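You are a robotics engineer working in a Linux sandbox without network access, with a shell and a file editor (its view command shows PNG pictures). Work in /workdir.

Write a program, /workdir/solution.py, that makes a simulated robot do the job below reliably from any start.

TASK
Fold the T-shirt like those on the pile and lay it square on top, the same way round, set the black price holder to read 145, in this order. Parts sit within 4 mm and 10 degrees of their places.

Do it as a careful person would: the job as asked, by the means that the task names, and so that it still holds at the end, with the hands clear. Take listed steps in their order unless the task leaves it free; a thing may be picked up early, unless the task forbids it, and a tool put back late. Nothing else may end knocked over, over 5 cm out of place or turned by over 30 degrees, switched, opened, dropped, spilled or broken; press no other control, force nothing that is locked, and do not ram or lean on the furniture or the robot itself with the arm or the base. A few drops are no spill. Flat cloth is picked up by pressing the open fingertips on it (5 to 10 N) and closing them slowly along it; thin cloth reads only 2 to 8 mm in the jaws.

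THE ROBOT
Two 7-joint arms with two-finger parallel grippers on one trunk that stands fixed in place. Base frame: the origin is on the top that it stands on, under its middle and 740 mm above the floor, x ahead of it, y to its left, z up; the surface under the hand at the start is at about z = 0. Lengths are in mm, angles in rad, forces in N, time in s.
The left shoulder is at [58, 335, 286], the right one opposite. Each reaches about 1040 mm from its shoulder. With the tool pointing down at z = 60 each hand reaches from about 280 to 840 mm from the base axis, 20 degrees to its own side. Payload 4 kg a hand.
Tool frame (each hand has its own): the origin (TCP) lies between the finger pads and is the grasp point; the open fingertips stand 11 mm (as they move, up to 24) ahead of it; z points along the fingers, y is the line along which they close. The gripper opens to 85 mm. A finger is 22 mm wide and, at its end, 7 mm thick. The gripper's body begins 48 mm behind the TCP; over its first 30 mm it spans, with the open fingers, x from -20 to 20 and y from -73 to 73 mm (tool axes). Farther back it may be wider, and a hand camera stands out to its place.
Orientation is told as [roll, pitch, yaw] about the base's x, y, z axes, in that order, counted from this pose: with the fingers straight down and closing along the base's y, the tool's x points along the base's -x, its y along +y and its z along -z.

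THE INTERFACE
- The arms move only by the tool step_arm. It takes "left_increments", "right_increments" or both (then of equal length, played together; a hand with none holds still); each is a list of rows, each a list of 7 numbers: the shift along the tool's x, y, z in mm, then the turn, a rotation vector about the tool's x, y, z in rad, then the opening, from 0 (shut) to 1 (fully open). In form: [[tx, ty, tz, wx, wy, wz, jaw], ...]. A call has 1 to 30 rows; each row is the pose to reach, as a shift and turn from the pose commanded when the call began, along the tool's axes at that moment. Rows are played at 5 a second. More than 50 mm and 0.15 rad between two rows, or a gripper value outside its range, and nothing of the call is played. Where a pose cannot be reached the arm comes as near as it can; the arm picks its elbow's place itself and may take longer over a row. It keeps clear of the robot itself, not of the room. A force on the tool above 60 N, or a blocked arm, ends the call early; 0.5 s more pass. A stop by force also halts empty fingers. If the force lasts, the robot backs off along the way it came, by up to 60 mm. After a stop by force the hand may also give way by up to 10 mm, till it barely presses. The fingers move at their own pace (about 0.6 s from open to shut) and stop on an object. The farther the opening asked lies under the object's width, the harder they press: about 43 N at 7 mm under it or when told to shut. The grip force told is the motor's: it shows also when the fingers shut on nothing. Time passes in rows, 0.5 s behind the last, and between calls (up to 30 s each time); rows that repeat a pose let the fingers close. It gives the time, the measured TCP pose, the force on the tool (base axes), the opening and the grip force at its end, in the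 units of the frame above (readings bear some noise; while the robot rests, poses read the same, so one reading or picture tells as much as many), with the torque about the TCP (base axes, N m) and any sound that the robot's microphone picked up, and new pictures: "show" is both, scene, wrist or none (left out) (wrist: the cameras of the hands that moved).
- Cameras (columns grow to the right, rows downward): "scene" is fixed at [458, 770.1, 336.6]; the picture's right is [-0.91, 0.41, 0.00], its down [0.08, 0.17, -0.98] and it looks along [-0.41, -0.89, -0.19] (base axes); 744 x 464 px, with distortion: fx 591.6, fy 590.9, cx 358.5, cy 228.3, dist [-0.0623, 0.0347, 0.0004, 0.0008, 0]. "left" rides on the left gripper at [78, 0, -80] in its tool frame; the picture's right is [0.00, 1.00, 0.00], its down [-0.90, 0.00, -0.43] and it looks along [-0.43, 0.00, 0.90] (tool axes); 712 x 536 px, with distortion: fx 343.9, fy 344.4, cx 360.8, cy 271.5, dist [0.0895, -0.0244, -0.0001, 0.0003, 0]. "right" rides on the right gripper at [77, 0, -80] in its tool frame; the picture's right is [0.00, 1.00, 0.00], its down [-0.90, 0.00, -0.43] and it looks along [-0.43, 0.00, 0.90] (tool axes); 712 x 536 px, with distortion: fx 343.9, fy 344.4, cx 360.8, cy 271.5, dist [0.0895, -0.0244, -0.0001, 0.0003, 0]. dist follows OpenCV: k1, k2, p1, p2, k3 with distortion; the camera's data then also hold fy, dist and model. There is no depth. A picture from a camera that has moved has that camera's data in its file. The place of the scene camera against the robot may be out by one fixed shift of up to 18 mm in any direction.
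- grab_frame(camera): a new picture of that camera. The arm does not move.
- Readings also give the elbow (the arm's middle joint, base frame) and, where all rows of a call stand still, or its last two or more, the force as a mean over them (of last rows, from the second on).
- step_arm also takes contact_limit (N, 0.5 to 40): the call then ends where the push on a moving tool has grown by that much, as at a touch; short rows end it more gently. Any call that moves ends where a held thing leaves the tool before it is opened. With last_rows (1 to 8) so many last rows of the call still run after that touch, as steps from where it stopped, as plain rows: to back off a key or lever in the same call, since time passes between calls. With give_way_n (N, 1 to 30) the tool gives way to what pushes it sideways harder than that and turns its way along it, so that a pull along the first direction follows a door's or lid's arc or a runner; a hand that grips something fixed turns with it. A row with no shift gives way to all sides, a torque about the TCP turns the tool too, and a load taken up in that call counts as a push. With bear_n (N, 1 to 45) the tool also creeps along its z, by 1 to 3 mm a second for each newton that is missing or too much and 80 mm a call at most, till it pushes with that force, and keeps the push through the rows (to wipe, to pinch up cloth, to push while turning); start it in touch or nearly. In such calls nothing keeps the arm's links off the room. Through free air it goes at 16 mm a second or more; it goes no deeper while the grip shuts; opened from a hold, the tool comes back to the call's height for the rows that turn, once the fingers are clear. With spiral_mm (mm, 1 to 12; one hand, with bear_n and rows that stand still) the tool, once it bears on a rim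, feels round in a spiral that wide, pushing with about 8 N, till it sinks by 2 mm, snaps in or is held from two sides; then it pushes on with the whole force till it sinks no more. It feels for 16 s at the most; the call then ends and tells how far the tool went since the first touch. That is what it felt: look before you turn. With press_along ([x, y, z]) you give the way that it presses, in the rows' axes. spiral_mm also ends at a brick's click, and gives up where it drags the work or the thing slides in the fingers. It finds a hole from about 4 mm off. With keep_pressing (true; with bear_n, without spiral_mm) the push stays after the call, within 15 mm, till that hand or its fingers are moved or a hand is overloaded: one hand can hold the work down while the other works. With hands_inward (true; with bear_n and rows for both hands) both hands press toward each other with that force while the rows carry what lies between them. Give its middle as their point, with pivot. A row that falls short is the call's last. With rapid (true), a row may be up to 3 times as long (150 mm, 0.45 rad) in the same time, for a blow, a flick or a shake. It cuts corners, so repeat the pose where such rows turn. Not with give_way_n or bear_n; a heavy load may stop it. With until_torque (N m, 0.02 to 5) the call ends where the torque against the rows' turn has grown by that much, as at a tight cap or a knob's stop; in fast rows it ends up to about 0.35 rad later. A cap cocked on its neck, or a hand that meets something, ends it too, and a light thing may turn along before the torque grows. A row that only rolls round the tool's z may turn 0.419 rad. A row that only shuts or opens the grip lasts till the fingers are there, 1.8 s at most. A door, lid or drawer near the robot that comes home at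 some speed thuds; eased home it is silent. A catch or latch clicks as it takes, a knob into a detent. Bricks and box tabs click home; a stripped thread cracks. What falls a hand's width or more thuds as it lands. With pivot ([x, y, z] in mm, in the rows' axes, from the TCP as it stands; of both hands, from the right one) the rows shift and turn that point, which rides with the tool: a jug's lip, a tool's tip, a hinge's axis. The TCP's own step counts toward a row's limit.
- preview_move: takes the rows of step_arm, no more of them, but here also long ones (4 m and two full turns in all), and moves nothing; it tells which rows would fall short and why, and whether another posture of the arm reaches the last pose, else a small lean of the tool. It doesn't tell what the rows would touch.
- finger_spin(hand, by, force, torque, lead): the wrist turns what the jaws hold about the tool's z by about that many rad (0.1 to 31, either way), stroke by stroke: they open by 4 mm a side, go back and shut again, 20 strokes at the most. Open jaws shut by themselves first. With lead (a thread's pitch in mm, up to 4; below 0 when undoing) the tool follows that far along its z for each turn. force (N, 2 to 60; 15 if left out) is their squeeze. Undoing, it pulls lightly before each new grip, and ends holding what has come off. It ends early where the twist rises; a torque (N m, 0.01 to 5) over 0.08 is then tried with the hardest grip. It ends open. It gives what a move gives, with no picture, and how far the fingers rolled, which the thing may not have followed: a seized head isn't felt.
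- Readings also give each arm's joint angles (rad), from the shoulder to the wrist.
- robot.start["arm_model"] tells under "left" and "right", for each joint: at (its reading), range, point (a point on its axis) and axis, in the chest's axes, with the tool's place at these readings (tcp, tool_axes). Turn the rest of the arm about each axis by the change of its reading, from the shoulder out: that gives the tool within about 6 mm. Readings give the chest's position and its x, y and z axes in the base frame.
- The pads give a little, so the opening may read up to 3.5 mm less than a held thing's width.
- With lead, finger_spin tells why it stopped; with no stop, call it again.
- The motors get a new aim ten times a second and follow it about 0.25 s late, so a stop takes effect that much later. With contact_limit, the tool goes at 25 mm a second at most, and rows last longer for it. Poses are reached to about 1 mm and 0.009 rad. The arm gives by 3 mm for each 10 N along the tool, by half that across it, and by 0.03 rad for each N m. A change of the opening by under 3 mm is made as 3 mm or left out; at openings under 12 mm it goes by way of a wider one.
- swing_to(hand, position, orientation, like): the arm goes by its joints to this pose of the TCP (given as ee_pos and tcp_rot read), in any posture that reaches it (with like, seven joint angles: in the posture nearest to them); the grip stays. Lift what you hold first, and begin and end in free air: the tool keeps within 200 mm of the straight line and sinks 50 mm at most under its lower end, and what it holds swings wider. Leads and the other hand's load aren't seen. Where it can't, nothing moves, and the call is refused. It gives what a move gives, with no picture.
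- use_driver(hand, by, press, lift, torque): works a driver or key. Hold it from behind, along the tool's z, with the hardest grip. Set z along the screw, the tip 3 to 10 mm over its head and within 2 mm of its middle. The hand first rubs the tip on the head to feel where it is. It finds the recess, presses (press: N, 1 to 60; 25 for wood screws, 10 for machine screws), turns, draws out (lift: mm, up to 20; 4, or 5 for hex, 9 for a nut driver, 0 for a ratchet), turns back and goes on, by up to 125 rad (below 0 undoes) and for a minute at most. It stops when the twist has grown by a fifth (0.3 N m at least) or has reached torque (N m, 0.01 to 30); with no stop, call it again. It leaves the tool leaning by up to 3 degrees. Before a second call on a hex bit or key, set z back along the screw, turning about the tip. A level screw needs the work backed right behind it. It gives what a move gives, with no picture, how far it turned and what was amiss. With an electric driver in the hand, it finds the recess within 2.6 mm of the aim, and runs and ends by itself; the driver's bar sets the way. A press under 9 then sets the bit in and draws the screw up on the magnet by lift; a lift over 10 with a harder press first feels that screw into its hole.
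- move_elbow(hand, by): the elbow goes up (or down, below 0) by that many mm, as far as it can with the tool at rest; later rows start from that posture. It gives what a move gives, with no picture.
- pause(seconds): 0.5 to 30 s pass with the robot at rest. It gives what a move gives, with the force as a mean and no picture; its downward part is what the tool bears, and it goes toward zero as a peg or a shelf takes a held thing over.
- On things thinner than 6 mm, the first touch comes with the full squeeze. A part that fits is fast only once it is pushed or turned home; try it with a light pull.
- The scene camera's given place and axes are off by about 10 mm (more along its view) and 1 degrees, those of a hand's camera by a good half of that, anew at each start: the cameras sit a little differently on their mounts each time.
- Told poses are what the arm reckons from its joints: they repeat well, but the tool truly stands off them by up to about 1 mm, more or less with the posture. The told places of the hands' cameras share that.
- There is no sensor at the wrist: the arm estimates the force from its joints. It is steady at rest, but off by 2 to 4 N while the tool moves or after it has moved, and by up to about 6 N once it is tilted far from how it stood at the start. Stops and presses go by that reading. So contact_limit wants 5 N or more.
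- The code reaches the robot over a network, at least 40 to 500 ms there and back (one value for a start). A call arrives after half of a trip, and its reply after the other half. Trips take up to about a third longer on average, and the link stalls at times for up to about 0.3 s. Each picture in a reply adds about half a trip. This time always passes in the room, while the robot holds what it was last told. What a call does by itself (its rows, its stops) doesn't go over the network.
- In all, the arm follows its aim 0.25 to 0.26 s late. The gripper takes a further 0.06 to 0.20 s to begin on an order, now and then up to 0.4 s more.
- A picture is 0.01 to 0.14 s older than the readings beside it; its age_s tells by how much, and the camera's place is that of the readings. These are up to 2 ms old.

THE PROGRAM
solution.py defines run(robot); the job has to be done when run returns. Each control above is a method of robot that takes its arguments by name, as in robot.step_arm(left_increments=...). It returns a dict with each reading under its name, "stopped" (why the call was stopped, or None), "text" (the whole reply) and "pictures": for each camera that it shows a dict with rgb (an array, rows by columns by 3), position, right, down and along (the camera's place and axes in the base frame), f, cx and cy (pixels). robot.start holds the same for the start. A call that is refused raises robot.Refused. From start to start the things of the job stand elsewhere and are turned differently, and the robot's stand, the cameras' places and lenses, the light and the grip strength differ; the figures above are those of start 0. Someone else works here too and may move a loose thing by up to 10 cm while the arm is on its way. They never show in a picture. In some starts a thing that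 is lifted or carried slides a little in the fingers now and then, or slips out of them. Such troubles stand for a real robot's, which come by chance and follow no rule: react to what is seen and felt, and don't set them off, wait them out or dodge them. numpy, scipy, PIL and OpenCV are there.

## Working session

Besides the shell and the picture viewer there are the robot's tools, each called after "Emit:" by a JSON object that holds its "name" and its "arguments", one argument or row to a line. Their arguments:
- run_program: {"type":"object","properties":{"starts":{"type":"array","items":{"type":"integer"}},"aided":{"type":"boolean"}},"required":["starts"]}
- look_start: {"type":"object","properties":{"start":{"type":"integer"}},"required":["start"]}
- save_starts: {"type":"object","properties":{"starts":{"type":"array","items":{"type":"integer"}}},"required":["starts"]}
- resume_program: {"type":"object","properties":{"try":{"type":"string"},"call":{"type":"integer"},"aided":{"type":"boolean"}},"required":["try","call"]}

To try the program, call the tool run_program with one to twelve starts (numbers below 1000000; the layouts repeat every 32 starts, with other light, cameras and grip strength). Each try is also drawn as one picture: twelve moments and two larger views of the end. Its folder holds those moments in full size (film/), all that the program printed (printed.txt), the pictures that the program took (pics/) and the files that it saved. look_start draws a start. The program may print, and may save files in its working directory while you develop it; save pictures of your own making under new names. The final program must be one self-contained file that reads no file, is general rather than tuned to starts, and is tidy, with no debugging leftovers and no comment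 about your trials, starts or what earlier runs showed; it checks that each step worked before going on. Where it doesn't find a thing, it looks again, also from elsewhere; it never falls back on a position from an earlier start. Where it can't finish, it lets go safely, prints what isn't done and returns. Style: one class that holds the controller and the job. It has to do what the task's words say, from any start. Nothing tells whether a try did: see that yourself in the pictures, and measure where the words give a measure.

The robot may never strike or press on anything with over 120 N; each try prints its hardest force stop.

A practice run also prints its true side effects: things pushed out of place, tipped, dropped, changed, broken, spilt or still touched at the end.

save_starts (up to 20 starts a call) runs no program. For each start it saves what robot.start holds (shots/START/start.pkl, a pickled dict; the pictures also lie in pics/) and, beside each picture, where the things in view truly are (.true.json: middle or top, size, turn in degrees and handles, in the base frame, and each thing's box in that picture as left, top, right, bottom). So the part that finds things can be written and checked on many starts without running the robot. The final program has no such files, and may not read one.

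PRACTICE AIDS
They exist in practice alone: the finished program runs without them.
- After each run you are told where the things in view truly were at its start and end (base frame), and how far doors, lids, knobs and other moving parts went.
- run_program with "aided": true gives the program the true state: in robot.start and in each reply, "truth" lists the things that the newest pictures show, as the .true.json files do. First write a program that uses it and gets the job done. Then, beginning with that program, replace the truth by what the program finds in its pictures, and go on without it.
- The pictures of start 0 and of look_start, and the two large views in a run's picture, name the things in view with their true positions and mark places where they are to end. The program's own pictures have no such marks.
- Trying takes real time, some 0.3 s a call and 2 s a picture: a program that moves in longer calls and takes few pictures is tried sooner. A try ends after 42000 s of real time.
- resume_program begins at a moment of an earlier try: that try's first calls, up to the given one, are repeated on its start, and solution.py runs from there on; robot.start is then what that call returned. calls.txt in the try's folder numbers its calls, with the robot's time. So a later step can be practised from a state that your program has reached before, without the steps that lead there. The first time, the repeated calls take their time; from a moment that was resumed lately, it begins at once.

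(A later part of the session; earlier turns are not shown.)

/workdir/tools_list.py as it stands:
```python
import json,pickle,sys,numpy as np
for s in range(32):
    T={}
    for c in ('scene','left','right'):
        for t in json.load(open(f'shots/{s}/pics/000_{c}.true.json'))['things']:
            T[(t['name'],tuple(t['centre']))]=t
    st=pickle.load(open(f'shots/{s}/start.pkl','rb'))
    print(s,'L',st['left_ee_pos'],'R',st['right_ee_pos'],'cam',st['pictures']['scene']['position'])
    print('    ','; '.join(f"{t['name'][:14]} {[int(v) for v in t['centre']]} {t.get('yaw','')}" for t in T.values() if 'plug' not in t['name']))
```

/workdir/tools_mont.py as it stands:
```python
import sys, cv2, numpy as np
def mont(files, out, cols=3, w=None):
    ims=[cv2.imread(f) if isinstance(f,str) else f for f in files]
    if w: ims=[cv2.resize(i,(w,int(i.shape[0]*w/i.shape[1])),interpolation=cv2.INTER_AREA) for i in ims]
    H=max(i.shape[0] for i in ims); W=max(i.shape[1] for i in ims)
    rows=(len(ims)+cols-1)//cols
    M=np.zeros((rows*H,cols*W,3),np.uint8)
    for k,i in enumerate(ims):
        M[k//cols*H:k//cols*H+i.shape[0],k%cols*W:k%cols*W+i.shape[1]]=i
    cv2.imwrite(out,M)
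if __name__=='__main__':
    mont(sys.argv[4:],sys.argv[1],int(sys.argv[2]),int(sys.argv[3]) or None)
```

```bash
cd /workdir; cat dev/kin.py dev/bot.py; cat dev/exp.py; cat solution.py
```

```text
import numpy as np, pickle
from scipy.spatial.transform import Rotation as Rot
R0=np.diag([-1.,1,-1])
def rmat(rpy): return Rot.from_euler('xyz',rpy).as_matrix()@R0
def rod(a,t):
    K=np.array([[0,-a[2],a[1]],[a[2],0,-a[0]],[-a[1],a[0],0]])
    return np.eye(3)+np.sin(t)*K+(1-np.cos(t))*K@K
class Arm:
    def __init__(s,start,h):
        m=start['arm_model'][h]; c=np.array(start['chest position'])
        s.at=np.array(m['at']); s.rng=np.array(m['range']); s.pt=np.array(m['point'])+c
        s.ax=np.array(m['axis']); s.ax/=np.linalg.norm(s.ax,axis=1)[:,None]
        s.tcp=np.array(m['tcp'])+c; s.R=np.array(m['tool_axes']).T
    def fk(s,q):
        R=np.eye(3); t=np.zeros(3); P=[];A=[]
        for i in range(7):
            P.append(R@s.pt[i]+t); A.append(R@s.ax[i])
            Ri=rod(s.ax[i],q[i]-s.at[i])
            t=t+R@(s.pt[i]-Ri@s.pt[i]); R=R@Ri
        return R@s.tcp+t,R@s.R,np.array(P),np.array(A)
    def ik(s,p,R,q,it=60,margin=.03):
        q=np.array(q,float)
        for _ in range(it):
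            pp,RR,P,A=s.fk(q)
            e=np.r_[(p-pp)/300,Rot.from_matrix(R@RR.T).as_rotvec()]
            if np.linalg.norm(e)<1e-3: return q,True
            J=np.vstack([np.cross(A,pp-P).T/300,A.T])
            e*=min(1,.4/np.linalg.norm(e))
            free=np.ones(7,bool)
            for _ in range(3):
                Jf=J*free
                dq=Jf.T@np.linalg.solve(Jf@Jf.T+1e-3*np.eye(6),e)
                bad=free&((q+dq<s.rng[:,0]+margin)|(q+dq>s.rng[:,1]-margin))
                if not bad.any(): break
                free&=~bad
            q=np.clip(q+dq,s.rng[:,0]+margin,s.rng[:,1]-margin)
        return q,False
if __name__=='__main__':
    st=pickle.load(open('/workdir/shots/1/start.pkl','rb'))
    for h in('left','right'):
        a=Arm(st,h); print(h,a.fk(np.zeros(7))[2].round(1),a.fk(np.zeros(7))[0],a.fk(np.zeros(7))[3].round(2))
    a=Arm(st,'right')
    for tilt in (0,-.3,-.6,-.9,-1.2,-1.57,.3):
        print('pitch',tilt)
        for z in range(900,-1,-100):
            row=''
            for x in range(160,1060,50):
                q,ok=a.ik(np.array([x,-330,z+10.]),rmat([0,tilt,0]),[0,.4,0,1.5,0,1.2,-2.9],margin=.0) if 0 else a.ik(np.array([x,-330,z+10.]),rmat([0,tilt,0])@rod([0,0,1],-1.0),[0,.4,0,1.5,0,1.2,2.0])
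                row+='#' if ok else '.'
            print(z,row)
import numpy as np, cv2, os, sys, time, pickle, json
from scipy.spatial.transform import Rotation as Rot
from kin import *
H=('left','right')
import builtins
def log(*a,**k):
    with open('log.txt','a') as f: builtins.print(*a,file=f)
X,Y,Z=np.eye(3)
BASE={'left':np.array([60,330,0.]),'right':np.array([60,-330,0.])}
def unit(v): v=np.array(v,float); return v/np.linalg.norm(v)
def d2(a): return np.array([np.cos(a),np.sin(a),0])
def frame(z,x):
    z=unit(z); x=np.array(x,float); x=unit(x-z*(x@z)); return np.c_[x,np.cross(z,x),z]
def down(cam=0,tilt=0,toward=None):
    """tool down, camera on the side of azimuth cam, fingers leaning by tilt toward azimuth"""
    R=frame(-Z,d2(cam))
    if tilt: R=rod(np.cross(-Z,d2(cam if toward is None else toward)),tilt)@R
    return R
def az(v): return np.arctan2(v[1],v[0])
class Bot:
    def __init__(s,robot,model=None):
        s.r=robot; s.last=robot.start; s.n=0
        st=robot.start if 'arm_model' in robot.start else pickle.load(open('/workdir/shots/1/start.pkl','rb'))
        s.arm={h:Arm(st,h) for h in H}
        s.jaw={h:(0. if s.last[h+'_grasp_force']>5 else min(1,s.last[h+'_finger_gap']/85)) for h in H}
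        s.t0=time.time(); s.k=0
    def p(s,h): return np.array(s.last[h+'_ee_pos'],float)
    def R(s,h): return rmat(s.last[h+'_tcp_rot'])
    def q(s,h): return np.array(s.last[h+'_joint angles'],float)
    def F(s,h): return np.array(s.last[h+'_contact_force'],float)
    def gap(s,h): return s.last[h+'_finger_gap']
    def call(s,name,**kw):
        t=time.time(); r=getattr(s.r,name)(**kw); s.n+=1
        if 'left_ee_pos' in r: s.last=r
        extra=[l for l in r['text'].split('\n') if not any(l.startswith(k) for k in('clock','left_','right_','chest','left joints','right joints'))]
        log(f"[{s.n}] {name} t={r.get('clock')} real={time.time()-t:.1f}",*(f"{h[0]}{s.p(h).round().astype(int).tolist()} F{s.F(h).round(1).tolist()} g{s.gap(h)}" for h in H),r['stopped'] or '',' | '.join(extra)[:400],flush=True)
        return r
    def rows(s,tracks,**kw):
        """tracks: hand -> list of (p,R,jaw)"""
        n=len(next(iter(tracks.values())))
        for i in range(0,n,30):
            a={}
            for h,tr in tracks.items():
                p0,R0=s.p(h),s.R(h)
                a[h+'_increments']=[[*map(float,R0.T@(p-p0)),*map(float,Rot.from_matrix(R0.T@R).as_rotvec()),float(j)] for p,R,j in tr[i:i+30]]
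                s.jaw[h]=tr[min(n,i+30)-1][2]
            k=dict(kw)
            if i+30<n: k.pop('show',None)
            r=s.call('step_arm',**a,**k)
            if r['stopped'] or 'out of reach' in r['text']: break
        return r
    def path(s,ways,step=45,turn=.13,**kw):
        """ways: list of dict hand->(p,R,jaw) with None for unchanged; key 'n' rows, 'step'"""
        hs=[h for h in H if any(h in w for w in ways)]
        cur={h:(s.p(h),s.R(h),s.jaw[h]) for h in hs}; tr={h:[] for h in hs}
        for w in ways:
            tg={}
            for h in hs:
                t=list(w.get(h,()))+[None]*3
                tg[h]=tuple(cur[h][i] if t[i] is None else (np.array(t[i],float) if i<2 else t[i]) for i in range(3))
            rv={h:Rot.from_matrix(cur[h][1].T@tg[h][1]).as_rotvec() for h in hs}
            n=max([w.get('n',1)]+[int(np.ceil(max(np.linalg.norm(tg[h][0]-cur[h][0])/w.get('step',step),np.linalg.norm(rv[h])/turn))) for h in hs])
            for h in hs:
                for k in range(1,n+1):
                    u=k/n
                    tr[h].append((cur[h][0]+(tg[h][0]-cur[h][0])*u,cur[h][1]@Rot.from_rotvec(rv[h]*u).as_matrix(),cur[h][2]+(tg[h][2]-cur[h][2])*u))
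            cur=tg
        return s.rows(tr,**kw)
    def go(s,h,p=None,R=None,jaw=None,n=1,**kw): return s.path([{h:(p,R,jaw),'n':n}],**kw)
    def natural(s,h,p,R):
        a=az(np.array(p)-BASE[h]); sg=-1 if h=='left' else 1
        best=None
        for q7 in(0,1.8,-1.8):
            q,ok=s.arm[h].ik(np.array(p,float),R,[sg*a,.4,0,1.5,0,1.0,q7])
            c=abs(q[2])+abs(q[4])*.5
            if ok and(best is None or c<best[0]): best=(c,q)
        return None if best is None else best[1]
    def swing(s,h,p,R):
        q=s.natural(h,p,R); kw={} if q is None else {'like':[float(v) for v in q]}
        return s.call('swing_to',hand=h,position=[float(v) for v in p],orientation=[float(v) for v in Rot.from_matrix(R@R0.T).as_euler('xyz')],**kw)
    def pic(s,cam,name=None):
        r=s.call('grab_frame',camera=cam); c=r['pictures'][cam]; s.k+=1
        if 'truth' in r: s.truth=r['truth']
        pickle.dump((c,r.get('truth'),{k:v for k,v in s.last.items() if k not in('pictures','truth','text')}),open(f'm{s.k:03d}_{name or cam}.pkl','wb'))
        cv2.imwrite(f'm{s.k:03d}_{name or cam}.png',c['rgb'][...,::-1])
        return c
    def shirt(s):
        for t in s.last.get('truth',[]):
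            if t['name']=='blue t-shirt': return t
    def own(s):
        t=s.shirt(); log('own',t['own_corners'],'neck',t['neck'],'open',t['lies_open'],'top',t['top_z']); return np.array(t['own_corners']+[t['neck']])
    def pinch(s,h,p,R,jaw=.45,z=0,f=7):
        p=np.array([p[0],p[1],z])
        s.path([{h:(p+Z*130,R,jaw)},{h:(p-R[:,2]*30,)}])
        s.go(h,n=2,bear_n=f)
        s.path([{h:(None,None,0),'n':1}],bear_n=f)
def camR(eye,target,up=Z):
    """tool pose that puts the hand camera at eye looking at target, tool x toward up"""
    a=unit(np.array(target,float)-eye); u=unit(up-a*(up@a))
    c,sn=.9029,.4299
    x=c*u-sn*a; z=sn*u+c*a
    R=np.c_[x,np.cross(z,x),z]
    return np.array(eye,float)-R@[78,0,-80],R
def project(c,P):
    P=np.atleast_2d(P)-c['position']; x=P@c['right']/(P@c['along']); y=P@c['down']/(P@c['along'])
    k1,k2,p1,p2,k3=c['dist']; r=x*x+y*y; g=1+k1*r+k2*r*r+k3*r**3
    return np.c_[c['cx']+c['f']*(x*g+2*p1*x*y+p2*(r+2*x*x)),c['cy']+c['fy']*(y*g+p1*(r+2*y*y)+2*p2*x*y)]
def rays(c,uv):
    K=np.array([[c['f'],0,c['cx']],[0,c['fy'],c['cy']],[0,0,1]])
    n=cv2.undistortPoints(np.array(uv,float).reshape(-1,1,2),K,np.array(c['dist'],float)).reshape(-1,2)
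    return n[:,:1]*c['right']+n[:,1:]*c['down']+c['along']
def onplane(c,uv,z=0):
    d=rays(c,uv); return c['position']+d*((z-c['position'][2])/d[:,2])[:,None]
def ortho(c,z=0,x0=50,x1=650,y0=-600,y1=200,s=1.):
    """rows: x (down = +x), cols: y"""
    xs=np.arange(x0,x1,s); ys=np.arange(y0,y1,s); XX,YY=np.meshgrid(xs,ys,indexing='ij')
    uv=project(c,np.c_[XX.ravel(),YY.ravel(),np.full(XX.size,z)]).astype(np.float32).reshape(len(xs),len(ys),2)
    return cv2.remap(c['rgb'],uv[...,0],uv[...,1],cv2.INTER_LINEAR)
def variant():
    k=0
    while True:
        try: os.mkdir(f'/workdir/dev/var/{k}'); return k
        except FileExistsError: k+=1
def arc(p,q,n,hgt,z0=24,z1=40):
    out=[]
    for k in range(1,n+1):
        a=np.pi*k/n; u=(1-np.cos(a))/2
        o=np.array(p,float)+(np.array(q,float)-p)*u; o[2]=z0+(z1-z0)*u+hgt*np.sin(a); out.append((o,u))
    return out
def lean(cam,lx=0,ly=0):
    """fingers point down and toward (lx,ly) [rad]; camera on azimuth cam"""
    t=np.hypot(lx,ly); return down(cam,t,np.arctan2(ly,lx)) if t else down(cam)
def look(b,name='ortho',x=330):
    b.path([{'left':([400,130,380],lean(-.6),1),'right':([x,-230,430],lean(0,.44),1)}])
    c=b.pic('right'); b.own(); cv2.imwrite(name+'.png',ortho(c,4)[...,::-1]); return c
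def slerp(A,B,u): return A@Rot.from_rotvec(Rot.from_matrix(A.T@B).as_rotvec()*u).as_matrix()
def pinch2(b,T,jaw=.45,f=7,z=0):
    """T: hand->(xy,R)"""
    tip={h:np.array([p[0],p[1],z]) for h,(p,R) in T.items()}
    b.path([{h:(tip[h]-T[h][1][:,2]*30+Z*110,T[h][1],jaw) for h in T},{h:(tip[h]-T[h][1][:,2]*22+Z*6,) for h in T}])
    b.path([{**{h:() for h in T},'n':2}],bear_n=f)
    b.path([{h:(None,None,0) for h in T}],bear_n=f)
def carry(b,T,n=12,z1=14):
    """T: hand->(xy target of the tips,R end,height)"""
    ws=[]
    for k in range(1,n+1):
        a=np.pi*k/n; u=(1-np.cos(a))/2; w={}
        for h,(q,R1,hg) in T.items():
            t0=b.p(h)+b.R(h)[:,2]*24; t1=np.array([q[0],q[1],z1]); R=slerp(b.R(h),R1,k/n)
            w[h]=(t0+(t1-t0)*u+Z*hg*np.sin(a)-R[:,2]*24,R)
        ws.append(w)
    b.path(ws)
def release(b,hs,jaw=.4):
    b.path([{h:(None,None,jaw) for h in hs},{h:(b.p(h)+Z*110,) for h in hs}])
from bot import *
def run(robot):
    b=Bot(robot); log(time.time())
    o=np.array([160,-236.]); u=unit([.994,-.107]); v=np.array([-u[1],u[0]])
    def mir(p,side,half=97,loop=8):
        p=np.array(p,float); d=(p-o)@v*side; return p-v*side*(2*(d-half)-loop)
    f0=[475,-443]
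    b.go('right',[450,-400,250],lean(1.57))
    pinch2(b,{'right':(f0,lean(1.57))})
    carry(b,{'right':(mir(f0,-1),lean(1.57,0,-.5),60)})
    release(b,['right'])
    look(b,'o1',x=400)
    P=lambda a,c:o+u*a+v*c
    b.path([{'right':([260,-330,200],lean(0,-.4)),'left':([220,-130,200],lean(0,0,-.15))}])
    pinch2(b,{'right':(P(14,-84),lean(0,-.62)),'left':(P(14,88),lean(0,-.2))})
    carry(b,{'right':(P(335,-90),lean(0,-.3),120),'left':(P(335,90),lean(0,0,-.3),120)},n=16)
    b.pic('scene'); release(b,H)
    look(b,x=400); b.pic('scene'); log(time.time())
import sys, importlib
sys.path.insert(0,'/workdir/dev')
def run(robot):
    import exp
    exp.run(robot)
```

View /workdir/start0/pics/000_scene.png

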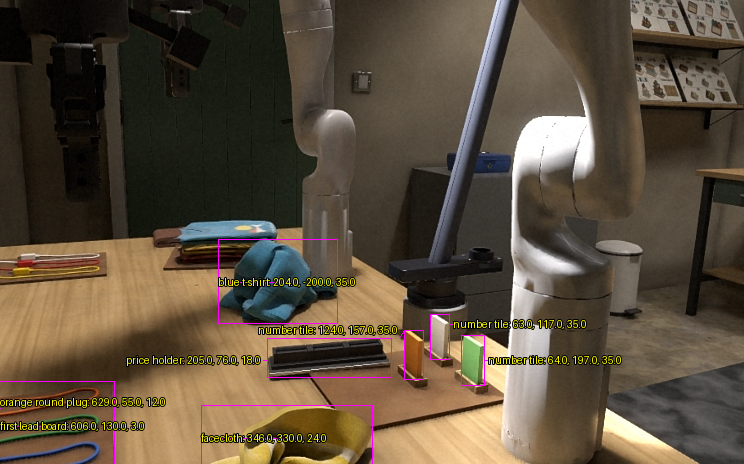

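```bash
cd /workdir; python3 tools_list.py | cut -c1-260; cat dev/plotlay.py; ls view; ls shots/9 shots/9/pics; python3 -c "
import json,glob
f=sorted(glob.glob('shots/9/pics/*scene*.true.json'))[0]
d=json.load(open(f))
for t in (d if isinstance(d,list) else d.get('things',d)): print(json.dumps(t)[:900])
"
```

```text
0 L [475.9, 263.6, 279.9] R [364.3, -94.8, 357.5] cam [458.  770.1 336.6]
     blue t-shirt [204, -200, 35] ; price holder [205, 76, 18] 169.0; number tile [63, 117, 35] -91.0; number tile [124, 157, 35] -91.0; number tile [64, 197, 35] -91.0; facecloth [346, 330, 24] ; first lead boa [606, 130, 3] -90.0
1 L [458.3, -36.7, 374.6] R [411.7, -604.8, 275.7] cam [794.1 256.  388.8]
     blue t-shirt [322, -200, 35] ; price holder [264, -480, 19] -119.0; number tile [434, -516, 35] 76.0; number tile [366, -540, 35] 76.0; number tile [414, -594, 35] 76.0; number board [352, -536, 8] 76.0; folded t-shirt [328, 86, 58] 56.0; folded t-shirt [
2 L [459.7, -20.9, 374.0] R [424.9, -519.9, 291.2] cam [941.7 132.  326. ]
     blue t-shirt [296, -200, 35] ; price holder [296, -507, 18] -55.0; number tile [452, -518, 35] 91.0; number tile [393, -559, 35] 91.0; number tile [454, -598, 35] 91.0; number board [378, -559, 8] 91.0; folded t-shirt [289, 84, 58] 112.0; folded t-shirt [
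3 L [423.9, 340.2, 279.0] R [374.1, -41.2, 299.0] cam [-503.4  529.8  443.4]
     blue t-shirt [204, -200, 35] ; price holder [239, 92, 17] 84.0; number tile [88, 109, 35] -83.0; number tile [143, 155, 35] -83.0; number tile [78, 188, 35] -83.0; facecloth [346, 330, 24] ; first lead boa [606, 130, 3] -90.0; number board [158, 157, 8] -
4 L [459.6, -23.6, 374.2] R [380.1, -557.6, 372.4] cam [754.8 306.6 377.3]
     blue t-shirt [322, -200, 35] ; price holder [265, -497, 17] 29.0; number tile [448, -511, 35] 96.0; number tile [392, -557, 35] 96.0; number tile [456, -591, 35] 96.0; folded t-shirt [297, 65, 58] 77.0; number board [377, -558, 8] 96.0; folded t-shirt [30
5 L [459.1, -16.3, 374.5] R [425.5, -474.9, 320.8] cam [  530.1 -1041.2   329.5]
     blue t-shirt [322, -200, 35] ; price holder [336, -494, 18] -70.0; number tile [459, -491, 35] 94.0; number tile [402, -535, 35] 94.0; number tile [465, -571, 35] 94.0; number board [387, -537, 8] 94.0; folded t-shirt [375, 84, 58] 64.0; folded t-shirt [3
6 L [454.1, -77.6, 361.4] R [460.9, -506.6, 280.0] cam [1042.7 -350.7  389.1]
     blue t-shirt [300, -197, 32] ; price holder [271, -472, 18] 170.0; number tile [406, -509, 35] 83.0; number tile [342, -542, 35] 83.0; number tile [397, -588, 35] 83.0; number board [327, -540, 8] 83.0; folded t-shirt [334, 128, 58] 63.0; folded t-shirt [
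7 L [455.2, -66.0, 374.4] R [396.9, -554.2, 374.8] cam [1005.8 -140.3  460.9]
     blue t-shirt [296, -200, 35] ; price holder [270, -498, 17] 41.0; number tile [438, -508, 35] 95.0; number tile [382, -553, 35] 95.0; number tile [445, -588, 35] 95.0; folded t-shirt [355, 95, 58] 101.0; number board [367, -554, 8] 95.0; folded t-shirt [3
8 L [456.6, -56.6, 372.2] R [434.6, -613.9, 305.7] cam [1012.7 -455.5  446.1]
     blue t-shirt [318, -203, 32] ; price holder [272, -499, 18] -148.0; number tile [425, -520, 35] 91.0; number tile [366, -561, 35] 91.0; number tile [427, -600, 35] 91.0; number board [351, -561, 8] 91.0; folded t-shirt [358, 62, 58] 76.0; folded t-shirt [
9 L [459.6, -10.2, 372.4] R [436.1, -548.0, 359.2] cam [1262.4  190.6  567.8]
     blue t-shirt [300, -197, 32] ; price holder [283, -529, 17] -147.0; number tile [463, -514, 35] 87.0; number tile [401, -551, 35] 87.0; number tile [459, -594, 35] 87.0; folded t-shirt [383, 67, 58] 108.0; folded t-shirt [387, 67, 37] 109.0; number board 
10 L [459.9, -5.0, 374.9] R [426.4, -528.5, 322.9] cam [1183.4  333.   567.9]
     blue t-shirt [296, -200, 35] ; price holder [308, -475, 17] 172.0; number tile [459, -499, 35] 101.0; number tile [407, -550, 35] 101.0; number tile [473, -578, 35] 101.0; number board [392, -552, 8] 101.0; folded t-shirt [301, 140, 58] 79.0; folded t-shi
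11 L [452.0, -83.0, 296.0] R [395.1, -534.4, 328.0] cam [ 966.1 -668.7  308.6]
     blue t-shirt [296, -200, 35] ; price holder [261, -529, 17] 51.0; number tile [433, -507, 35] 97.0; number tile [379, -555, 35] 97.0; number tile [443, -587, 35] 97.0; folded t-shirt [378, 68, 58] 99.0; folded t-shirt [382, 68, 37] 100.0; number board [36
12 L [457.0, -51.3, 374.4] R [395.0, -486.4, 315.0] cam [1303.   177.7  389.5]
     blue t-shirt [296, -200, 35] ; price holder [283, -480, 17] -76.0; number tile [449, -521, 35] 93.0; number tile [391, -564, 35] 93.0; number tile [452, -601, 35] 93.0; number board [376, -564, 8] 93.0; folded t-shirt [313, 69, 58] 73.0; folded t-shirt [3
13 L [452.5, -81.8, 306.6] R [172.1, -661.7, 313.0] cam [1364.9   23.7  511.8]
     blue t-shirt [300, -197, 32] ; price holder [375, -474, 17] 162.0; number tile [474, -526, 35] 92.0; number tile [415, -568, 35] 92.0; number tile [477, -605, 35] 92.0; facecloth [154, -730, 24] ; folded t-shirt [328, 106, 58] 88.0; folded t-shirt [332, 1
14 L [458.6, -29.6, 372.4] R [432.2, -571.9, 305.4] cam [768.6 296.1 375.2]
     blue t-shirt [318, -203, 32] ; price holder [317, -492, 18] 78.0; number tile [465, -516, 35] 89.0; number tile [405, -556, 35] 89.0; number tile [464, -596, 35] 89.0; number board [390, -556, 8] 89.0; folded t-shirt [365, 71, 58] 107.0; folded t-shirt [3
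15 L [459.9, -12.8, 374.1] R [369.7, -486.5, 366.2] cam [344.4 422.7 509.2]
     blue t-shirt [296, -200, 35] ; price holder [300, -490, 18] -41.0; number tile [450, -503, 35] 99.0; number tile [396, -552, 35] 99.0; number tile [462, -582, 35] 99.0; folded t-shirt [348, 78, 58] 105.0; folded t-shirt [352, 78, 37] 106.0; number board [
16 L [536.5, -87.7, 287.8] R [411.4, -539.5, 338.9] cam [   80.  -1043.7   362.4]
     blue t-shirt [300, -197, 32] ; price holder [276, -514, 19] -80.0; number tile [452, -513, 35] 78.0; number tile [385, -541, 35] 78.0; number tile [436, -592, 35] 78.0; number board [370, -538, 8] 78.0; folded t-shirt [363, 115, 58] 101.0; folded t-shirt 
17 L [459.8, -5.5, 372.5] R [375.0, -530.4, 369.7] cam [717.6 360.9 326.9]
     blue t-shirt [318, -203, 32] ; price holder [273, -574, 18] 40.0; number tile [431, -517, 35] 94.0; number tile [373, -560, 35] 94.0; number tile [436, -597, 35] 94.0; folded t-shirt [329, 118, 58] 112.0; number board [358, -561, 8] 94.0; folded t-shirt [
18 L [459.2, -24.8, 374.4] R [454.7, -553.2, 277.1] cam [851.3 226.  355.9]
     blue t-shirt [322, -200, 35] ; price holder [265, -563, 17] 139.0; number tile [440, -498, 35] 102.0; number tile [389, -550, 35] 102.0; number tile [456, -576, 35] 102.0; number board [375, -553, 8] 102.0; folded t-shirt [323, 132, 58] 78.0; folded t-shi
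19 L [457.7, -46.4, 372.2] R [351.3, -485.7, 343.3] cam [1042.  -143.4  384.6]
     blue t-shirt [318, -203, 32] ; price holder [263, -605, 17] -160.0; number tile [427, -517, 35] 94.0; number tile [370, -561, 35] 94.0; number tile [433, -597, 35] 94.0; folded t-shirt [394, 60, 58] 98.0; number board [355, -562, 8] 94.0; folded t-shirt [
20 L [458.0, -47.7, 374.4] R [405.6, -615.5, 333.5] cam [1007.3 -184.3  491.1]
     blue t-shirt [322, -200, 35] ; price holder [296, -473, 18] 163.0; number tile [428, -522, 35] 90.0; number tile [367, -561, 35] 90.0; number tile [427, -602, 35] 90.0; number board [352, -561, 8] 90.0; folded t-shirt [337, 92, 58] 63.0; folded t-shirt [3
21 L [486.1, 396.1, 290.6] R [373.3, -46.3, 308.0] cam [-529.8  581.1  429.4]
     blue t-shirt [204, -200, 35] ; price holder [216, 141, 18] 139.0; number tile [65, 116, 35] -88.0; number tile [124, 157, 35] -88.0; number tile [63, 195, 35] -88.0; facecloth [346, 330, 24] ; first lead boa [606, 130, 3] -90.0; number board [139, 158, 8]
22 L [454.4, -70.1, 370.4] R [356.9, -536.8, 344.4] cam [ 794.1 -916.1  322.4]
     blue t-shirt [322, -200, 35] ; price holder [258, -573, 18] -44.0; number tile [425, -524, 35] 87.0; number tile [364, -561, 35] 87.0; number tile [422, -604, 35] 87.0; number board [349, -561, 8] 87.0; folded t-shirt [359, 130, 58] 116.0; folded t-shirt 
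23 L [542.6, -26.1, 281.8] R [501.0, -528.1, 292.1] cam [  185.4 -1074.5   319.1]
     blue t-shirt [322, -200, 35] ; price holder [298, -531, 19] 87.0; number tile [440, -497, 35] 87.0; number tile [378, -535, 35] 87.0; number tile [436, -577, 35] 87.0; folded t-shirt [355, 92, 58] 84.0; number board [363, -534, 8] 87.0; folded t-shirt [35
24 L [455.4, -63.5, 374.7] R [466.2, -590.7, 271.6] cam [ 979.4 -616.8  476.6]
     blue t-shirt [322, -200, 35] ; price holder [353, -479, 18] -100.0; number tile [452, -521, 35] 78.0; number tile [385, -548, 35] 78.0; number tile [436, -599, 35] 78.0; number board [371, -544, 8] 78.0; folded t-shirt [313, 90, 58] 85.0; folded t-shirt [
25 L [455.8, -59.0, 372.5] R [446.3, -604.3, 272.5] cam [1009.1 -129.4  509.6]
     blue t-shirt [300, -197, 32] ; price holder [323, -473, 17] -50.0; number tile [469, -499, 35] 96.0; number tile [413, -544, 35] 96.0; number tile [477, -578, 35] 96.0; number board [398, -546, 8] 96.0; folded t-shirt [290, 98, 58] 74.0; facecloth [154, -
26 L [453.9, -71.8, 372.0] R [423.9, -444.9, 323.3] cam [1162.6 -994.6  443.5]
     blue t-shirt [318, -203, 32] ; price holder [270, -514, 17] -119.0; number tile [447, -525, 35] 87.0; number tile [384, -561, 35] 87.0; number tile [442, -605, 35] 87.0; number board [369, -560, 8] 87.0; folded t-shirt [374, 99, 58] 107.0; folded t-shirt 
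27 L [542.5, -32.5, 299.8] R [366.3, -505.2, 366.2] cam [ 984.3 -716.   410.7]
     blue t-shirt [318, -203, 32] ; price holder [310, -471, 19] -1.0; number tile [413, -495, 35] 87.0; number tile [351, -532, 35] 87.0; number tile [409, -575, 35] 87.0; folded t-shirt [356, 95, 58] 100.0; folded t-shirt [359, 95, 37] 101.0; number board [3
28 L [455.2, -64.2, 374.7] R [457.4, -500.0, 338.2] cam [952.  -10.2 478.4]
     blue t-shirt [322, -200, 35] ; price holder [297, -477, 18] 115.0; number tile [455, -501, 35] 79.0; number tile [389, -529, 35] 79.0; number tile [440, -580, 35] 79.0; number board [374, -526, 8] 79.0; folded t-shirt [350, 106, 58] 102.0; folded t-shirt 
29 L [455.2, -69.1, 373.9] R [453.1, -601.2, 269.8] cam [788.9 202.2 487.8]
     blue t-shirt [322, -200, 35] ; price holder [262, -549, 17] -52.0; number tile [437, -492, 35] 95.0; number tile [381, -538, 35] 95.0; number tile [444, -572, 35] 95.0; number board [366, -539, 8] 95.0; folded t-shirt [386, 81, 58] 74.0; folded t-shirt [3
30 L [536.6, -84.9, 276.2] R [512.9, -542.3, 290.6] cam [1018.1   30.9  387. ]
     blue t-shirt [318, -203, 32] ; price holder [281, -539, 19] 74.0; number tile [447, -498, 35] 90.0; number tile [387, -537, 35] 90.0; number tile [447, -578, 35] 90.0; number board [372, -537, 8] 90.0; folded t-shirt [316, 106, 58] 95.0; folded t-shirt [3
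31 L [457.0, -47.5, 374.2] R [318.2, -479.7, 344.9] cam [1024.2 -362.6  514.1]
     blue t-shirt [322, -200, 35] ; price holder [344, -513, 19] 71.0; number tile [452, -521, 35] 75.0; number tile [383, -544, 35] 75.0; number tile [431, -598, 35] 75.0; number board [369, -540, 8] 75.0; folded t-shirt [355, 133, 58] 75.0; folded t-shirt [3
import json,cv2,numpy as np,sys
sys.path.insert(0,'/workdir'); from tools_mont import mont
def things(s):
    T={}
    for c in ('scene','left','right'):
        for t in json.load(open(f'/workdir/shots/{s}/pics/000_{c}.true.json'))['things']: T[(t['name'],tuple(t['centre']))]=t
    return list(T.values())
if __name__=='__main__':
  ims=[]
  for s in range(32):
    k=.36; im=np.full((int(620*k),int(950*k),3),255,np.uint8); P=lambda p:(int((p[1]+680)*k),int((p[0]+20)*k))
    for c,r in(((60,-330),46),((60,330),46),((0,0),55)): cv2.circle(im,P(c),int(r*k),(90,90,90),-1)
    cv2.line(im,P((557,-800)),P((557,400)),(0,0,0))
    for t in things(s):
        if 'size' not in t or 'plug' in t['name']: continue
        a=np.radians(t['yaw']); u=np.array([np.cos(a),np.sin(a)]); v=np.array([-u[1],u[0]]); c=np.array(t['centre'][:2]); w,h=t['size'][:2]
        if t['name']=='price holder' and 0: w,h=h,w
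        pts=np.array([P(c+u*w/2*i+v*h/2*j) for i,j in((1,1),(1,-1),(-1,-1),(-1,1))])
        cv2.polylines(im,[pts],True,{'price holder':(0,0,0),'number tile':(0,0,255),'folded t-shirt':(255,0,0)}.get(t['name'],(120,170,220)),2 if t['name']=='price holder' else 1)
    sh=[(0,153),(250,153),(260,190),(345,235),(385,135),(405,65),(388,0)]; sh=sh+[(a,-b) for a,b in sh[::-1]]
    cv2.polylines(im,[np.array([P((145+a,-235+b)) for a,b in sh])],True,(0,180,0))
    cv2.putText(im,str(s),(5,20),0,.6,(0,0,0)); ims.append(im)
  mont(ims,'/workdir/view/a.png',6)
a.jpg
a.png
b.jpg
shots/9:
pics
start.pkl

shots/9/pics:
000_left.json
000_left.png
000_left.true.json
000_right.json
000_right.png
000_right.true.json
000_scene.json
000_scene.png
000_scene.true.json
{"name": "blue t-shirt", "centre": [300.0, -197.0, 32.0], "corners": [[248.0, -298.0, 4.0], [417.0, -150.0, 8.0], [344.0, -99.0, 2.0], [200.0, -268.0, 4.0]], "top_z": 111.0, "own_corners": [[304.0, -276.0, 1.0], [295.0, -204.0, 1.0], [398.0, -148.0, 1.0], [223.0, -252.0, 1.0]], "lies_open": 0.2, "neck": [322.0, -113.0, 5.0], "box": [364, 273, 456, 361]}
{"name": "price holder", "centre": [283.0, -529.0, 17.0], "size": [156.0, 50.0, 26.0], "yaw": -147.0, "tilt": 3, "foot_top_z": [0.0, 34.0], "box": [262, 272, 287, 307]}
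{"name": "number tile", "centre": [463.0, -514.0, 35.0], "size": [36.0, 6.0, 58.0], "yaw": 87.0, "tilt": 0, "foot_top_z": [6.0, 64.0], "box": [219, 300, 237, 328]}
{"name": "number tile", "centre": [401.0, -551.0, 35.0], "size": [36.0, 6.0, 58.0], "yaw": 87.0, "tilt": 0, "foot_top_z": [6.0, 64.0], "box": [224, 285, 241, 311]}
{"name": "number tile", "centre": [459.0, -594.0, 35.0], "size": [36.0, 6.0, 58.0], "yaw": 87.0, "tilt": 0, "foot_top_z": [6.0, 64.0], "box": [190, 292, 207, 319]}
{"name": "folded t-shirt", "centre": [383.0, 67.0, 58.0], "size": [189.0, 229.0, 21.0], "yaw": 108.0, "tilt": 0, "foot_top_z": [48.0, 68.0], "box": [483, 320, 612, 398]}
{"name": "folded t-shirt", "centre": [387.0, 67.0, 37.0], "size": [189.0, 229.0, 21.0], "yaw": 109.0, "tilt": 0, "foot_top_z": [27.0, 48.0], "box": [481, 334, 611, 412]}
{"name": "number board", "centre": [386.0, -550.0, 8.0], "size": [170.0, 200.0, 16.0], "yaw": 87.0, "tilt": 0, "foot_top_z": [0.0, 16.0], "box": [175, 285, 300, 343]}
{"name": "folded t-shirt", "centre": [377.0, 68.0, 16.0], "size": [189.0, 229.0, 21.0], "yaw": 107.0, "tilt": 0, "foot_top_z": [4.0, 28.0], "box": [485, 350, 609, 423]}
{"name": "shirt board", "centre": [382.0, 68.0, 3.0], "size": [210.0, 250.0, 6.0], "yaw": 108.0, "tilt": 0, "foot_top_z": [0.0, 6.0], "box": [473, 339, 626, 437]}
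```

```bash
cd /workdir; python3 dev/plotlay.py; ls runs/017_start9 runs/017_start9/pics runs/017_start9/film; cat show.sh; python3 tools_mont.py view/b.jpg 2 0 shots/1/pics/000_left.png shots/1/pics/000_right.png shots/4/pics/000_left.png shots/4/pics/000_right.png
```

```text
runs/017_start9:
calls.txt
film
film.png
log.txt
m001_right.pkl
m001_right.png
m002_scene.pkl
m002_scene.png
m003_right.pkl
m003_right.png
m004_scene.pkl
m004_scene.png
o1.png
ortho.png
pics
printed.txt
solution.py

runs/017_start9/film:
00_129s.png
01_136s.png
02_145s.png
03_145s.png
04_152s.png
05_161s.png
06_171s.png
07_182s.png
08_186s.png
09_186s.png
10_190s.png
11_190s.png

runs/017_start9/pics:
111_scene.json
111_scene.png
121_right.json
121_right.png
128_scene.json
128_scene.png
131_right.json
131_right.png
132_scene.json
132_scene.png
#!/bin/bash
cat $1/log.txt | sed 's/real=[0-9.]*//; s/F\[[^]]*\]//g; s/out of reach, approached as far as the arm can/OOR/g; s/the commanded pose is now the measured one//g' | grep -v grab_frame | cut -c1-${2:-200}
```

View /workdir/view/a.png

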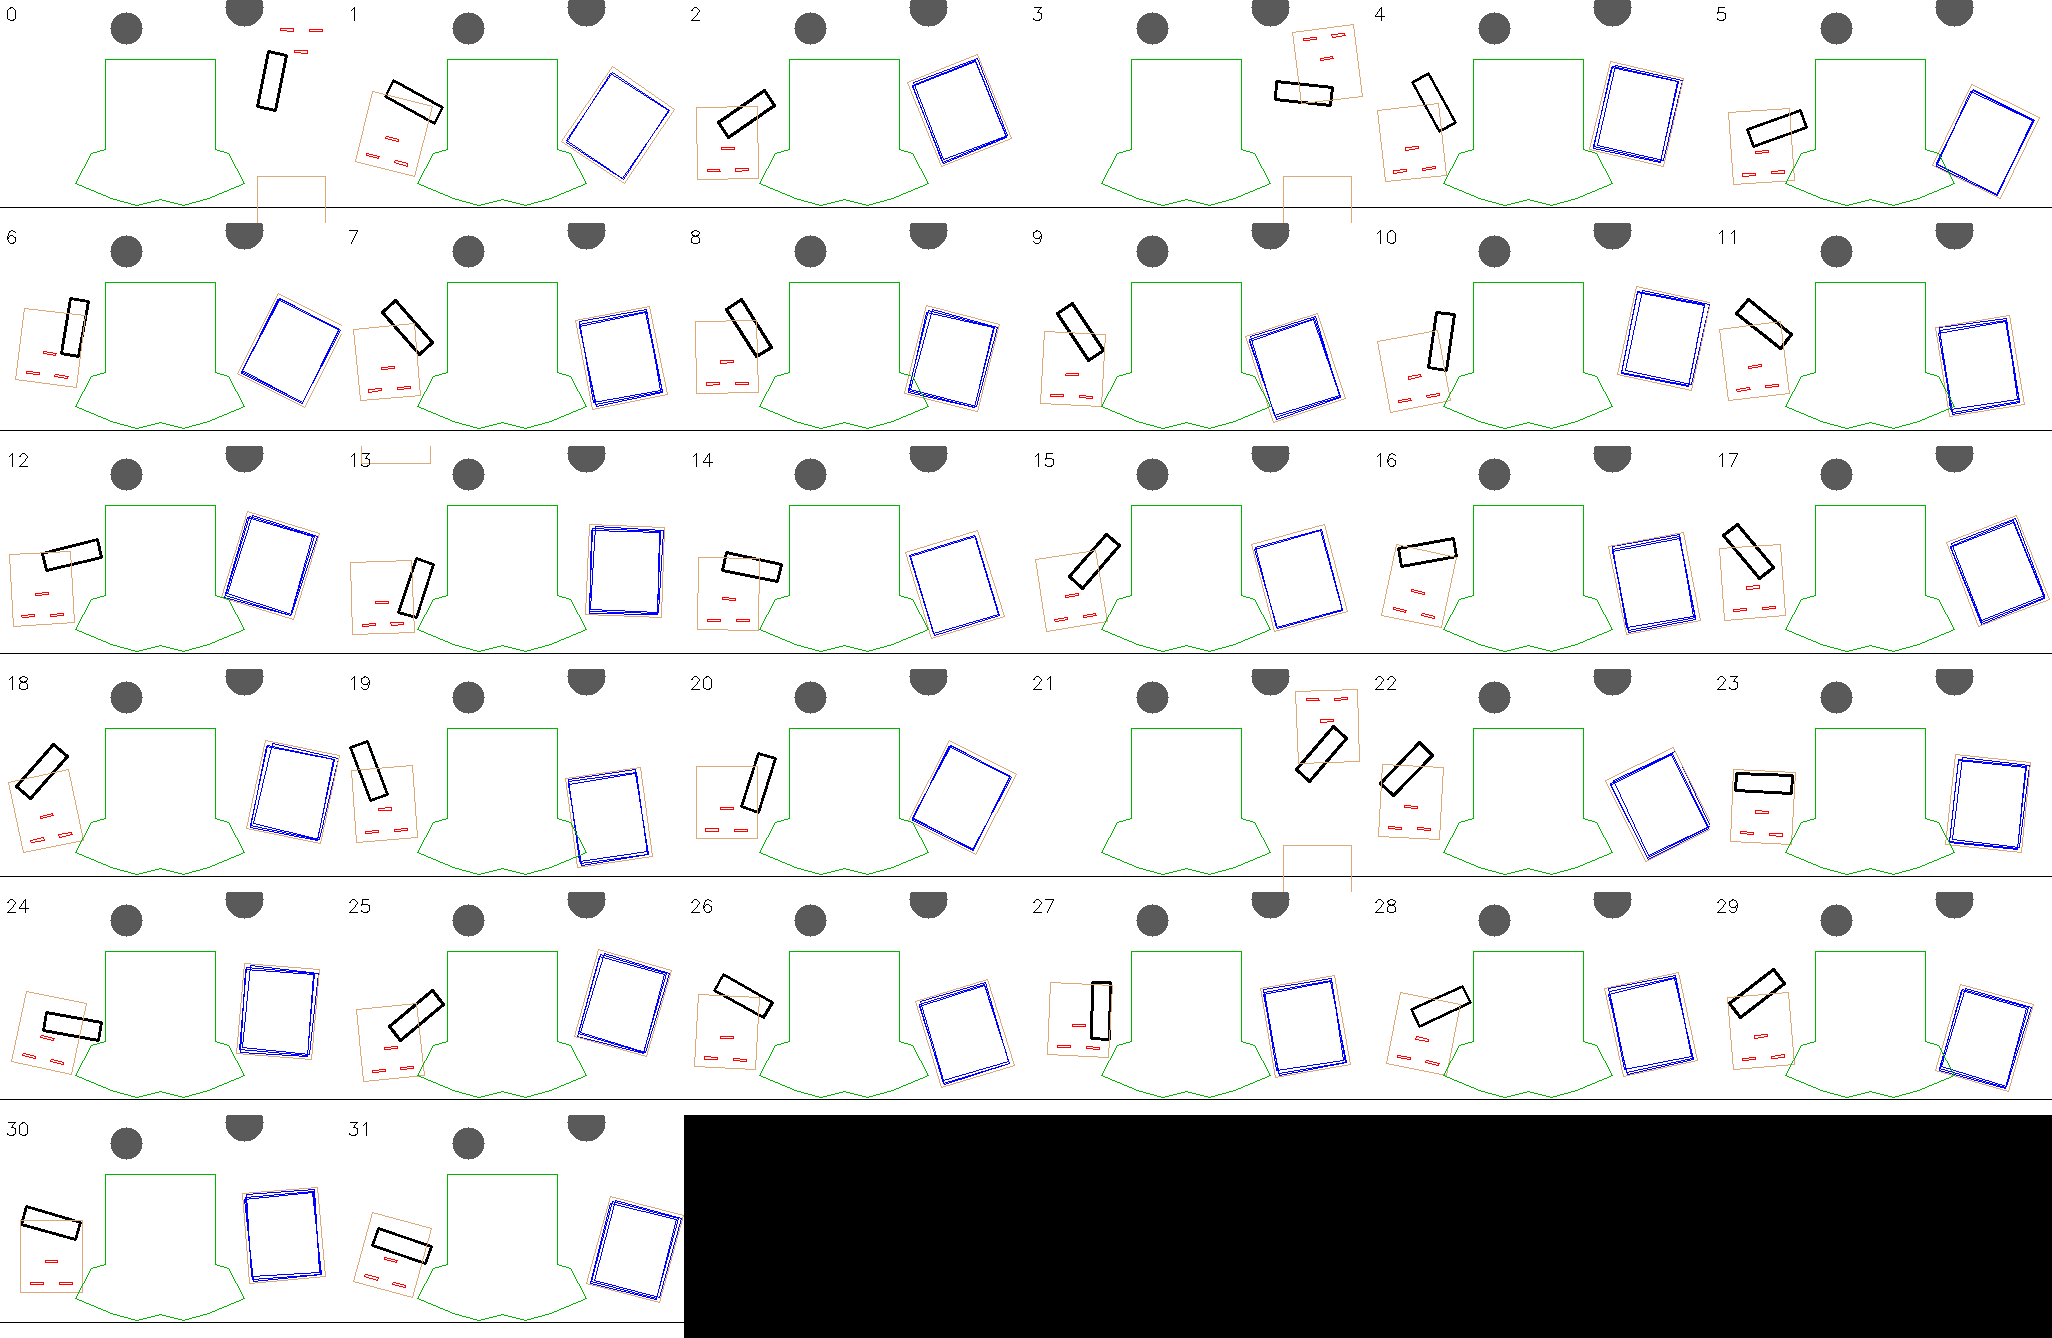

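View /workdir/view/b.jpg

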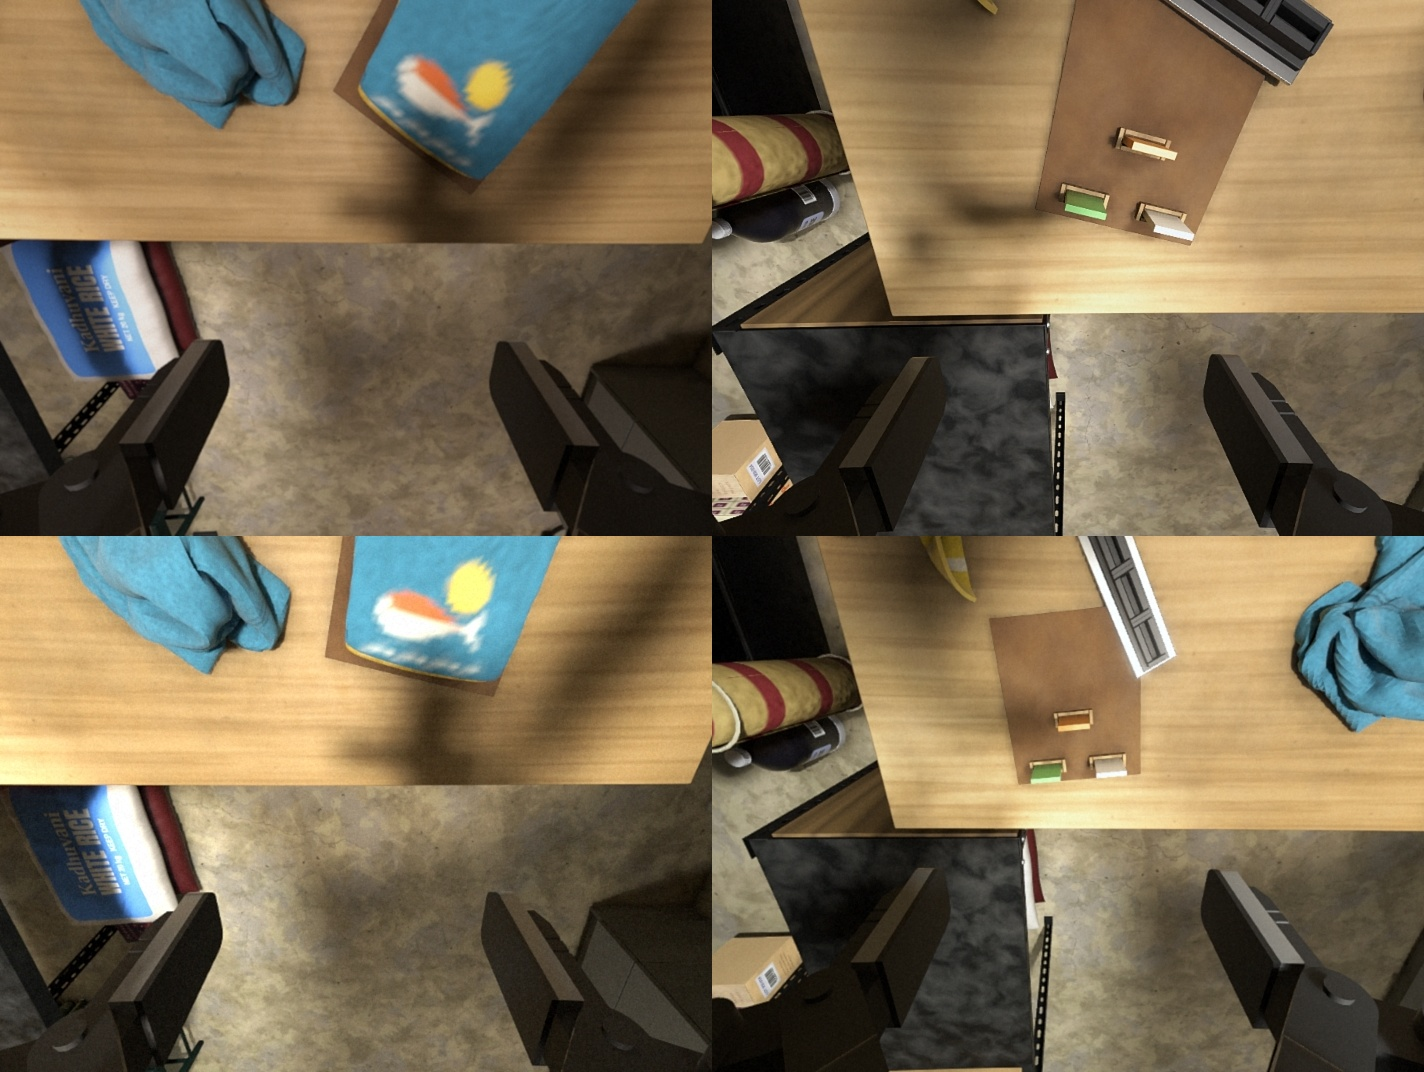

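```bash
cd /workdir; ls runs/0{08,09,10,11,12,13,14,15,16,17}*/*.png | grep -v film.png | tr '\n' ' '; python3 tools_mont.py view/b.jpg 4 480 $(ls runs/0{09,10,11,12,13,14,15,16,17}*/o*.png)
```

```text
runs/008_start13/m001_scene.png runs/008_start13/m002_scene.png runs/008_start8/m001_scene.png runs/008_start8/m002_scene.png runs/008_start9/m001_scene.png runs/008_start9/m002_scene.png runs/009_start9/m001_scene.png runs/009_start9/m002_right.png runs/009_start9/m003_scene.png runs/010_start9/m001_scene.png runs/010_start9/m002_scene.png runs/010_start9/m003_right.png runs/010_start9/ortho.png runs/011_start9/m001_scene.png runs/011_start9/m002_left.png runs/011_start9/m003_right.png runs/011_start9/m004_scene.png runs/011_start9/m005_scene.png runs/011_start9/m006_scene.png runs/011_start9/m007_right.png runs/011_start9/ortho.png runs/012_start9/m001_scene.png runs/012_start9/m002_scene.png runs/012_start9/m003_scene.png runs/012_start9/m004_right.png runs/012_start9/ortho.png runs/013_start9/m001_scene.png runs/013_start9/m002_scene.png runs/013_start9/m003_scene.png runs/013_start9/m004_scene.png runs/013_start9/m005_right.png runs/013_start9/ortho.png runs/014_start9/m001_scene.png runs/014_start9/m002_right.png runs/014_start9/m003_scene.png runs/014_start9/ortho.png runs/015_start9/m001_scene.png runs/015_start9/m002_scene.png runs/015_start9/m003_scene.png runs/015_start9/m004_right.png runs/015_start9/m005_scene.png runs/015_start9/ortho.png runs/016_start9/m001_scene.png runs/016_start9/m002_right.png runs/016_start9/m003_scene.png runs/016_start9/ortho.png runs/017_start9/m001_right.png runs/017_start9/m002_scene.png runs/017_start9/m003_right.png runs/017_start9/m004_scene.png runs/017_start9/o1.png runs/017_start9/ortho.png ls: cannot access 'runs/009*/o*.png':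 No such file or directory
```

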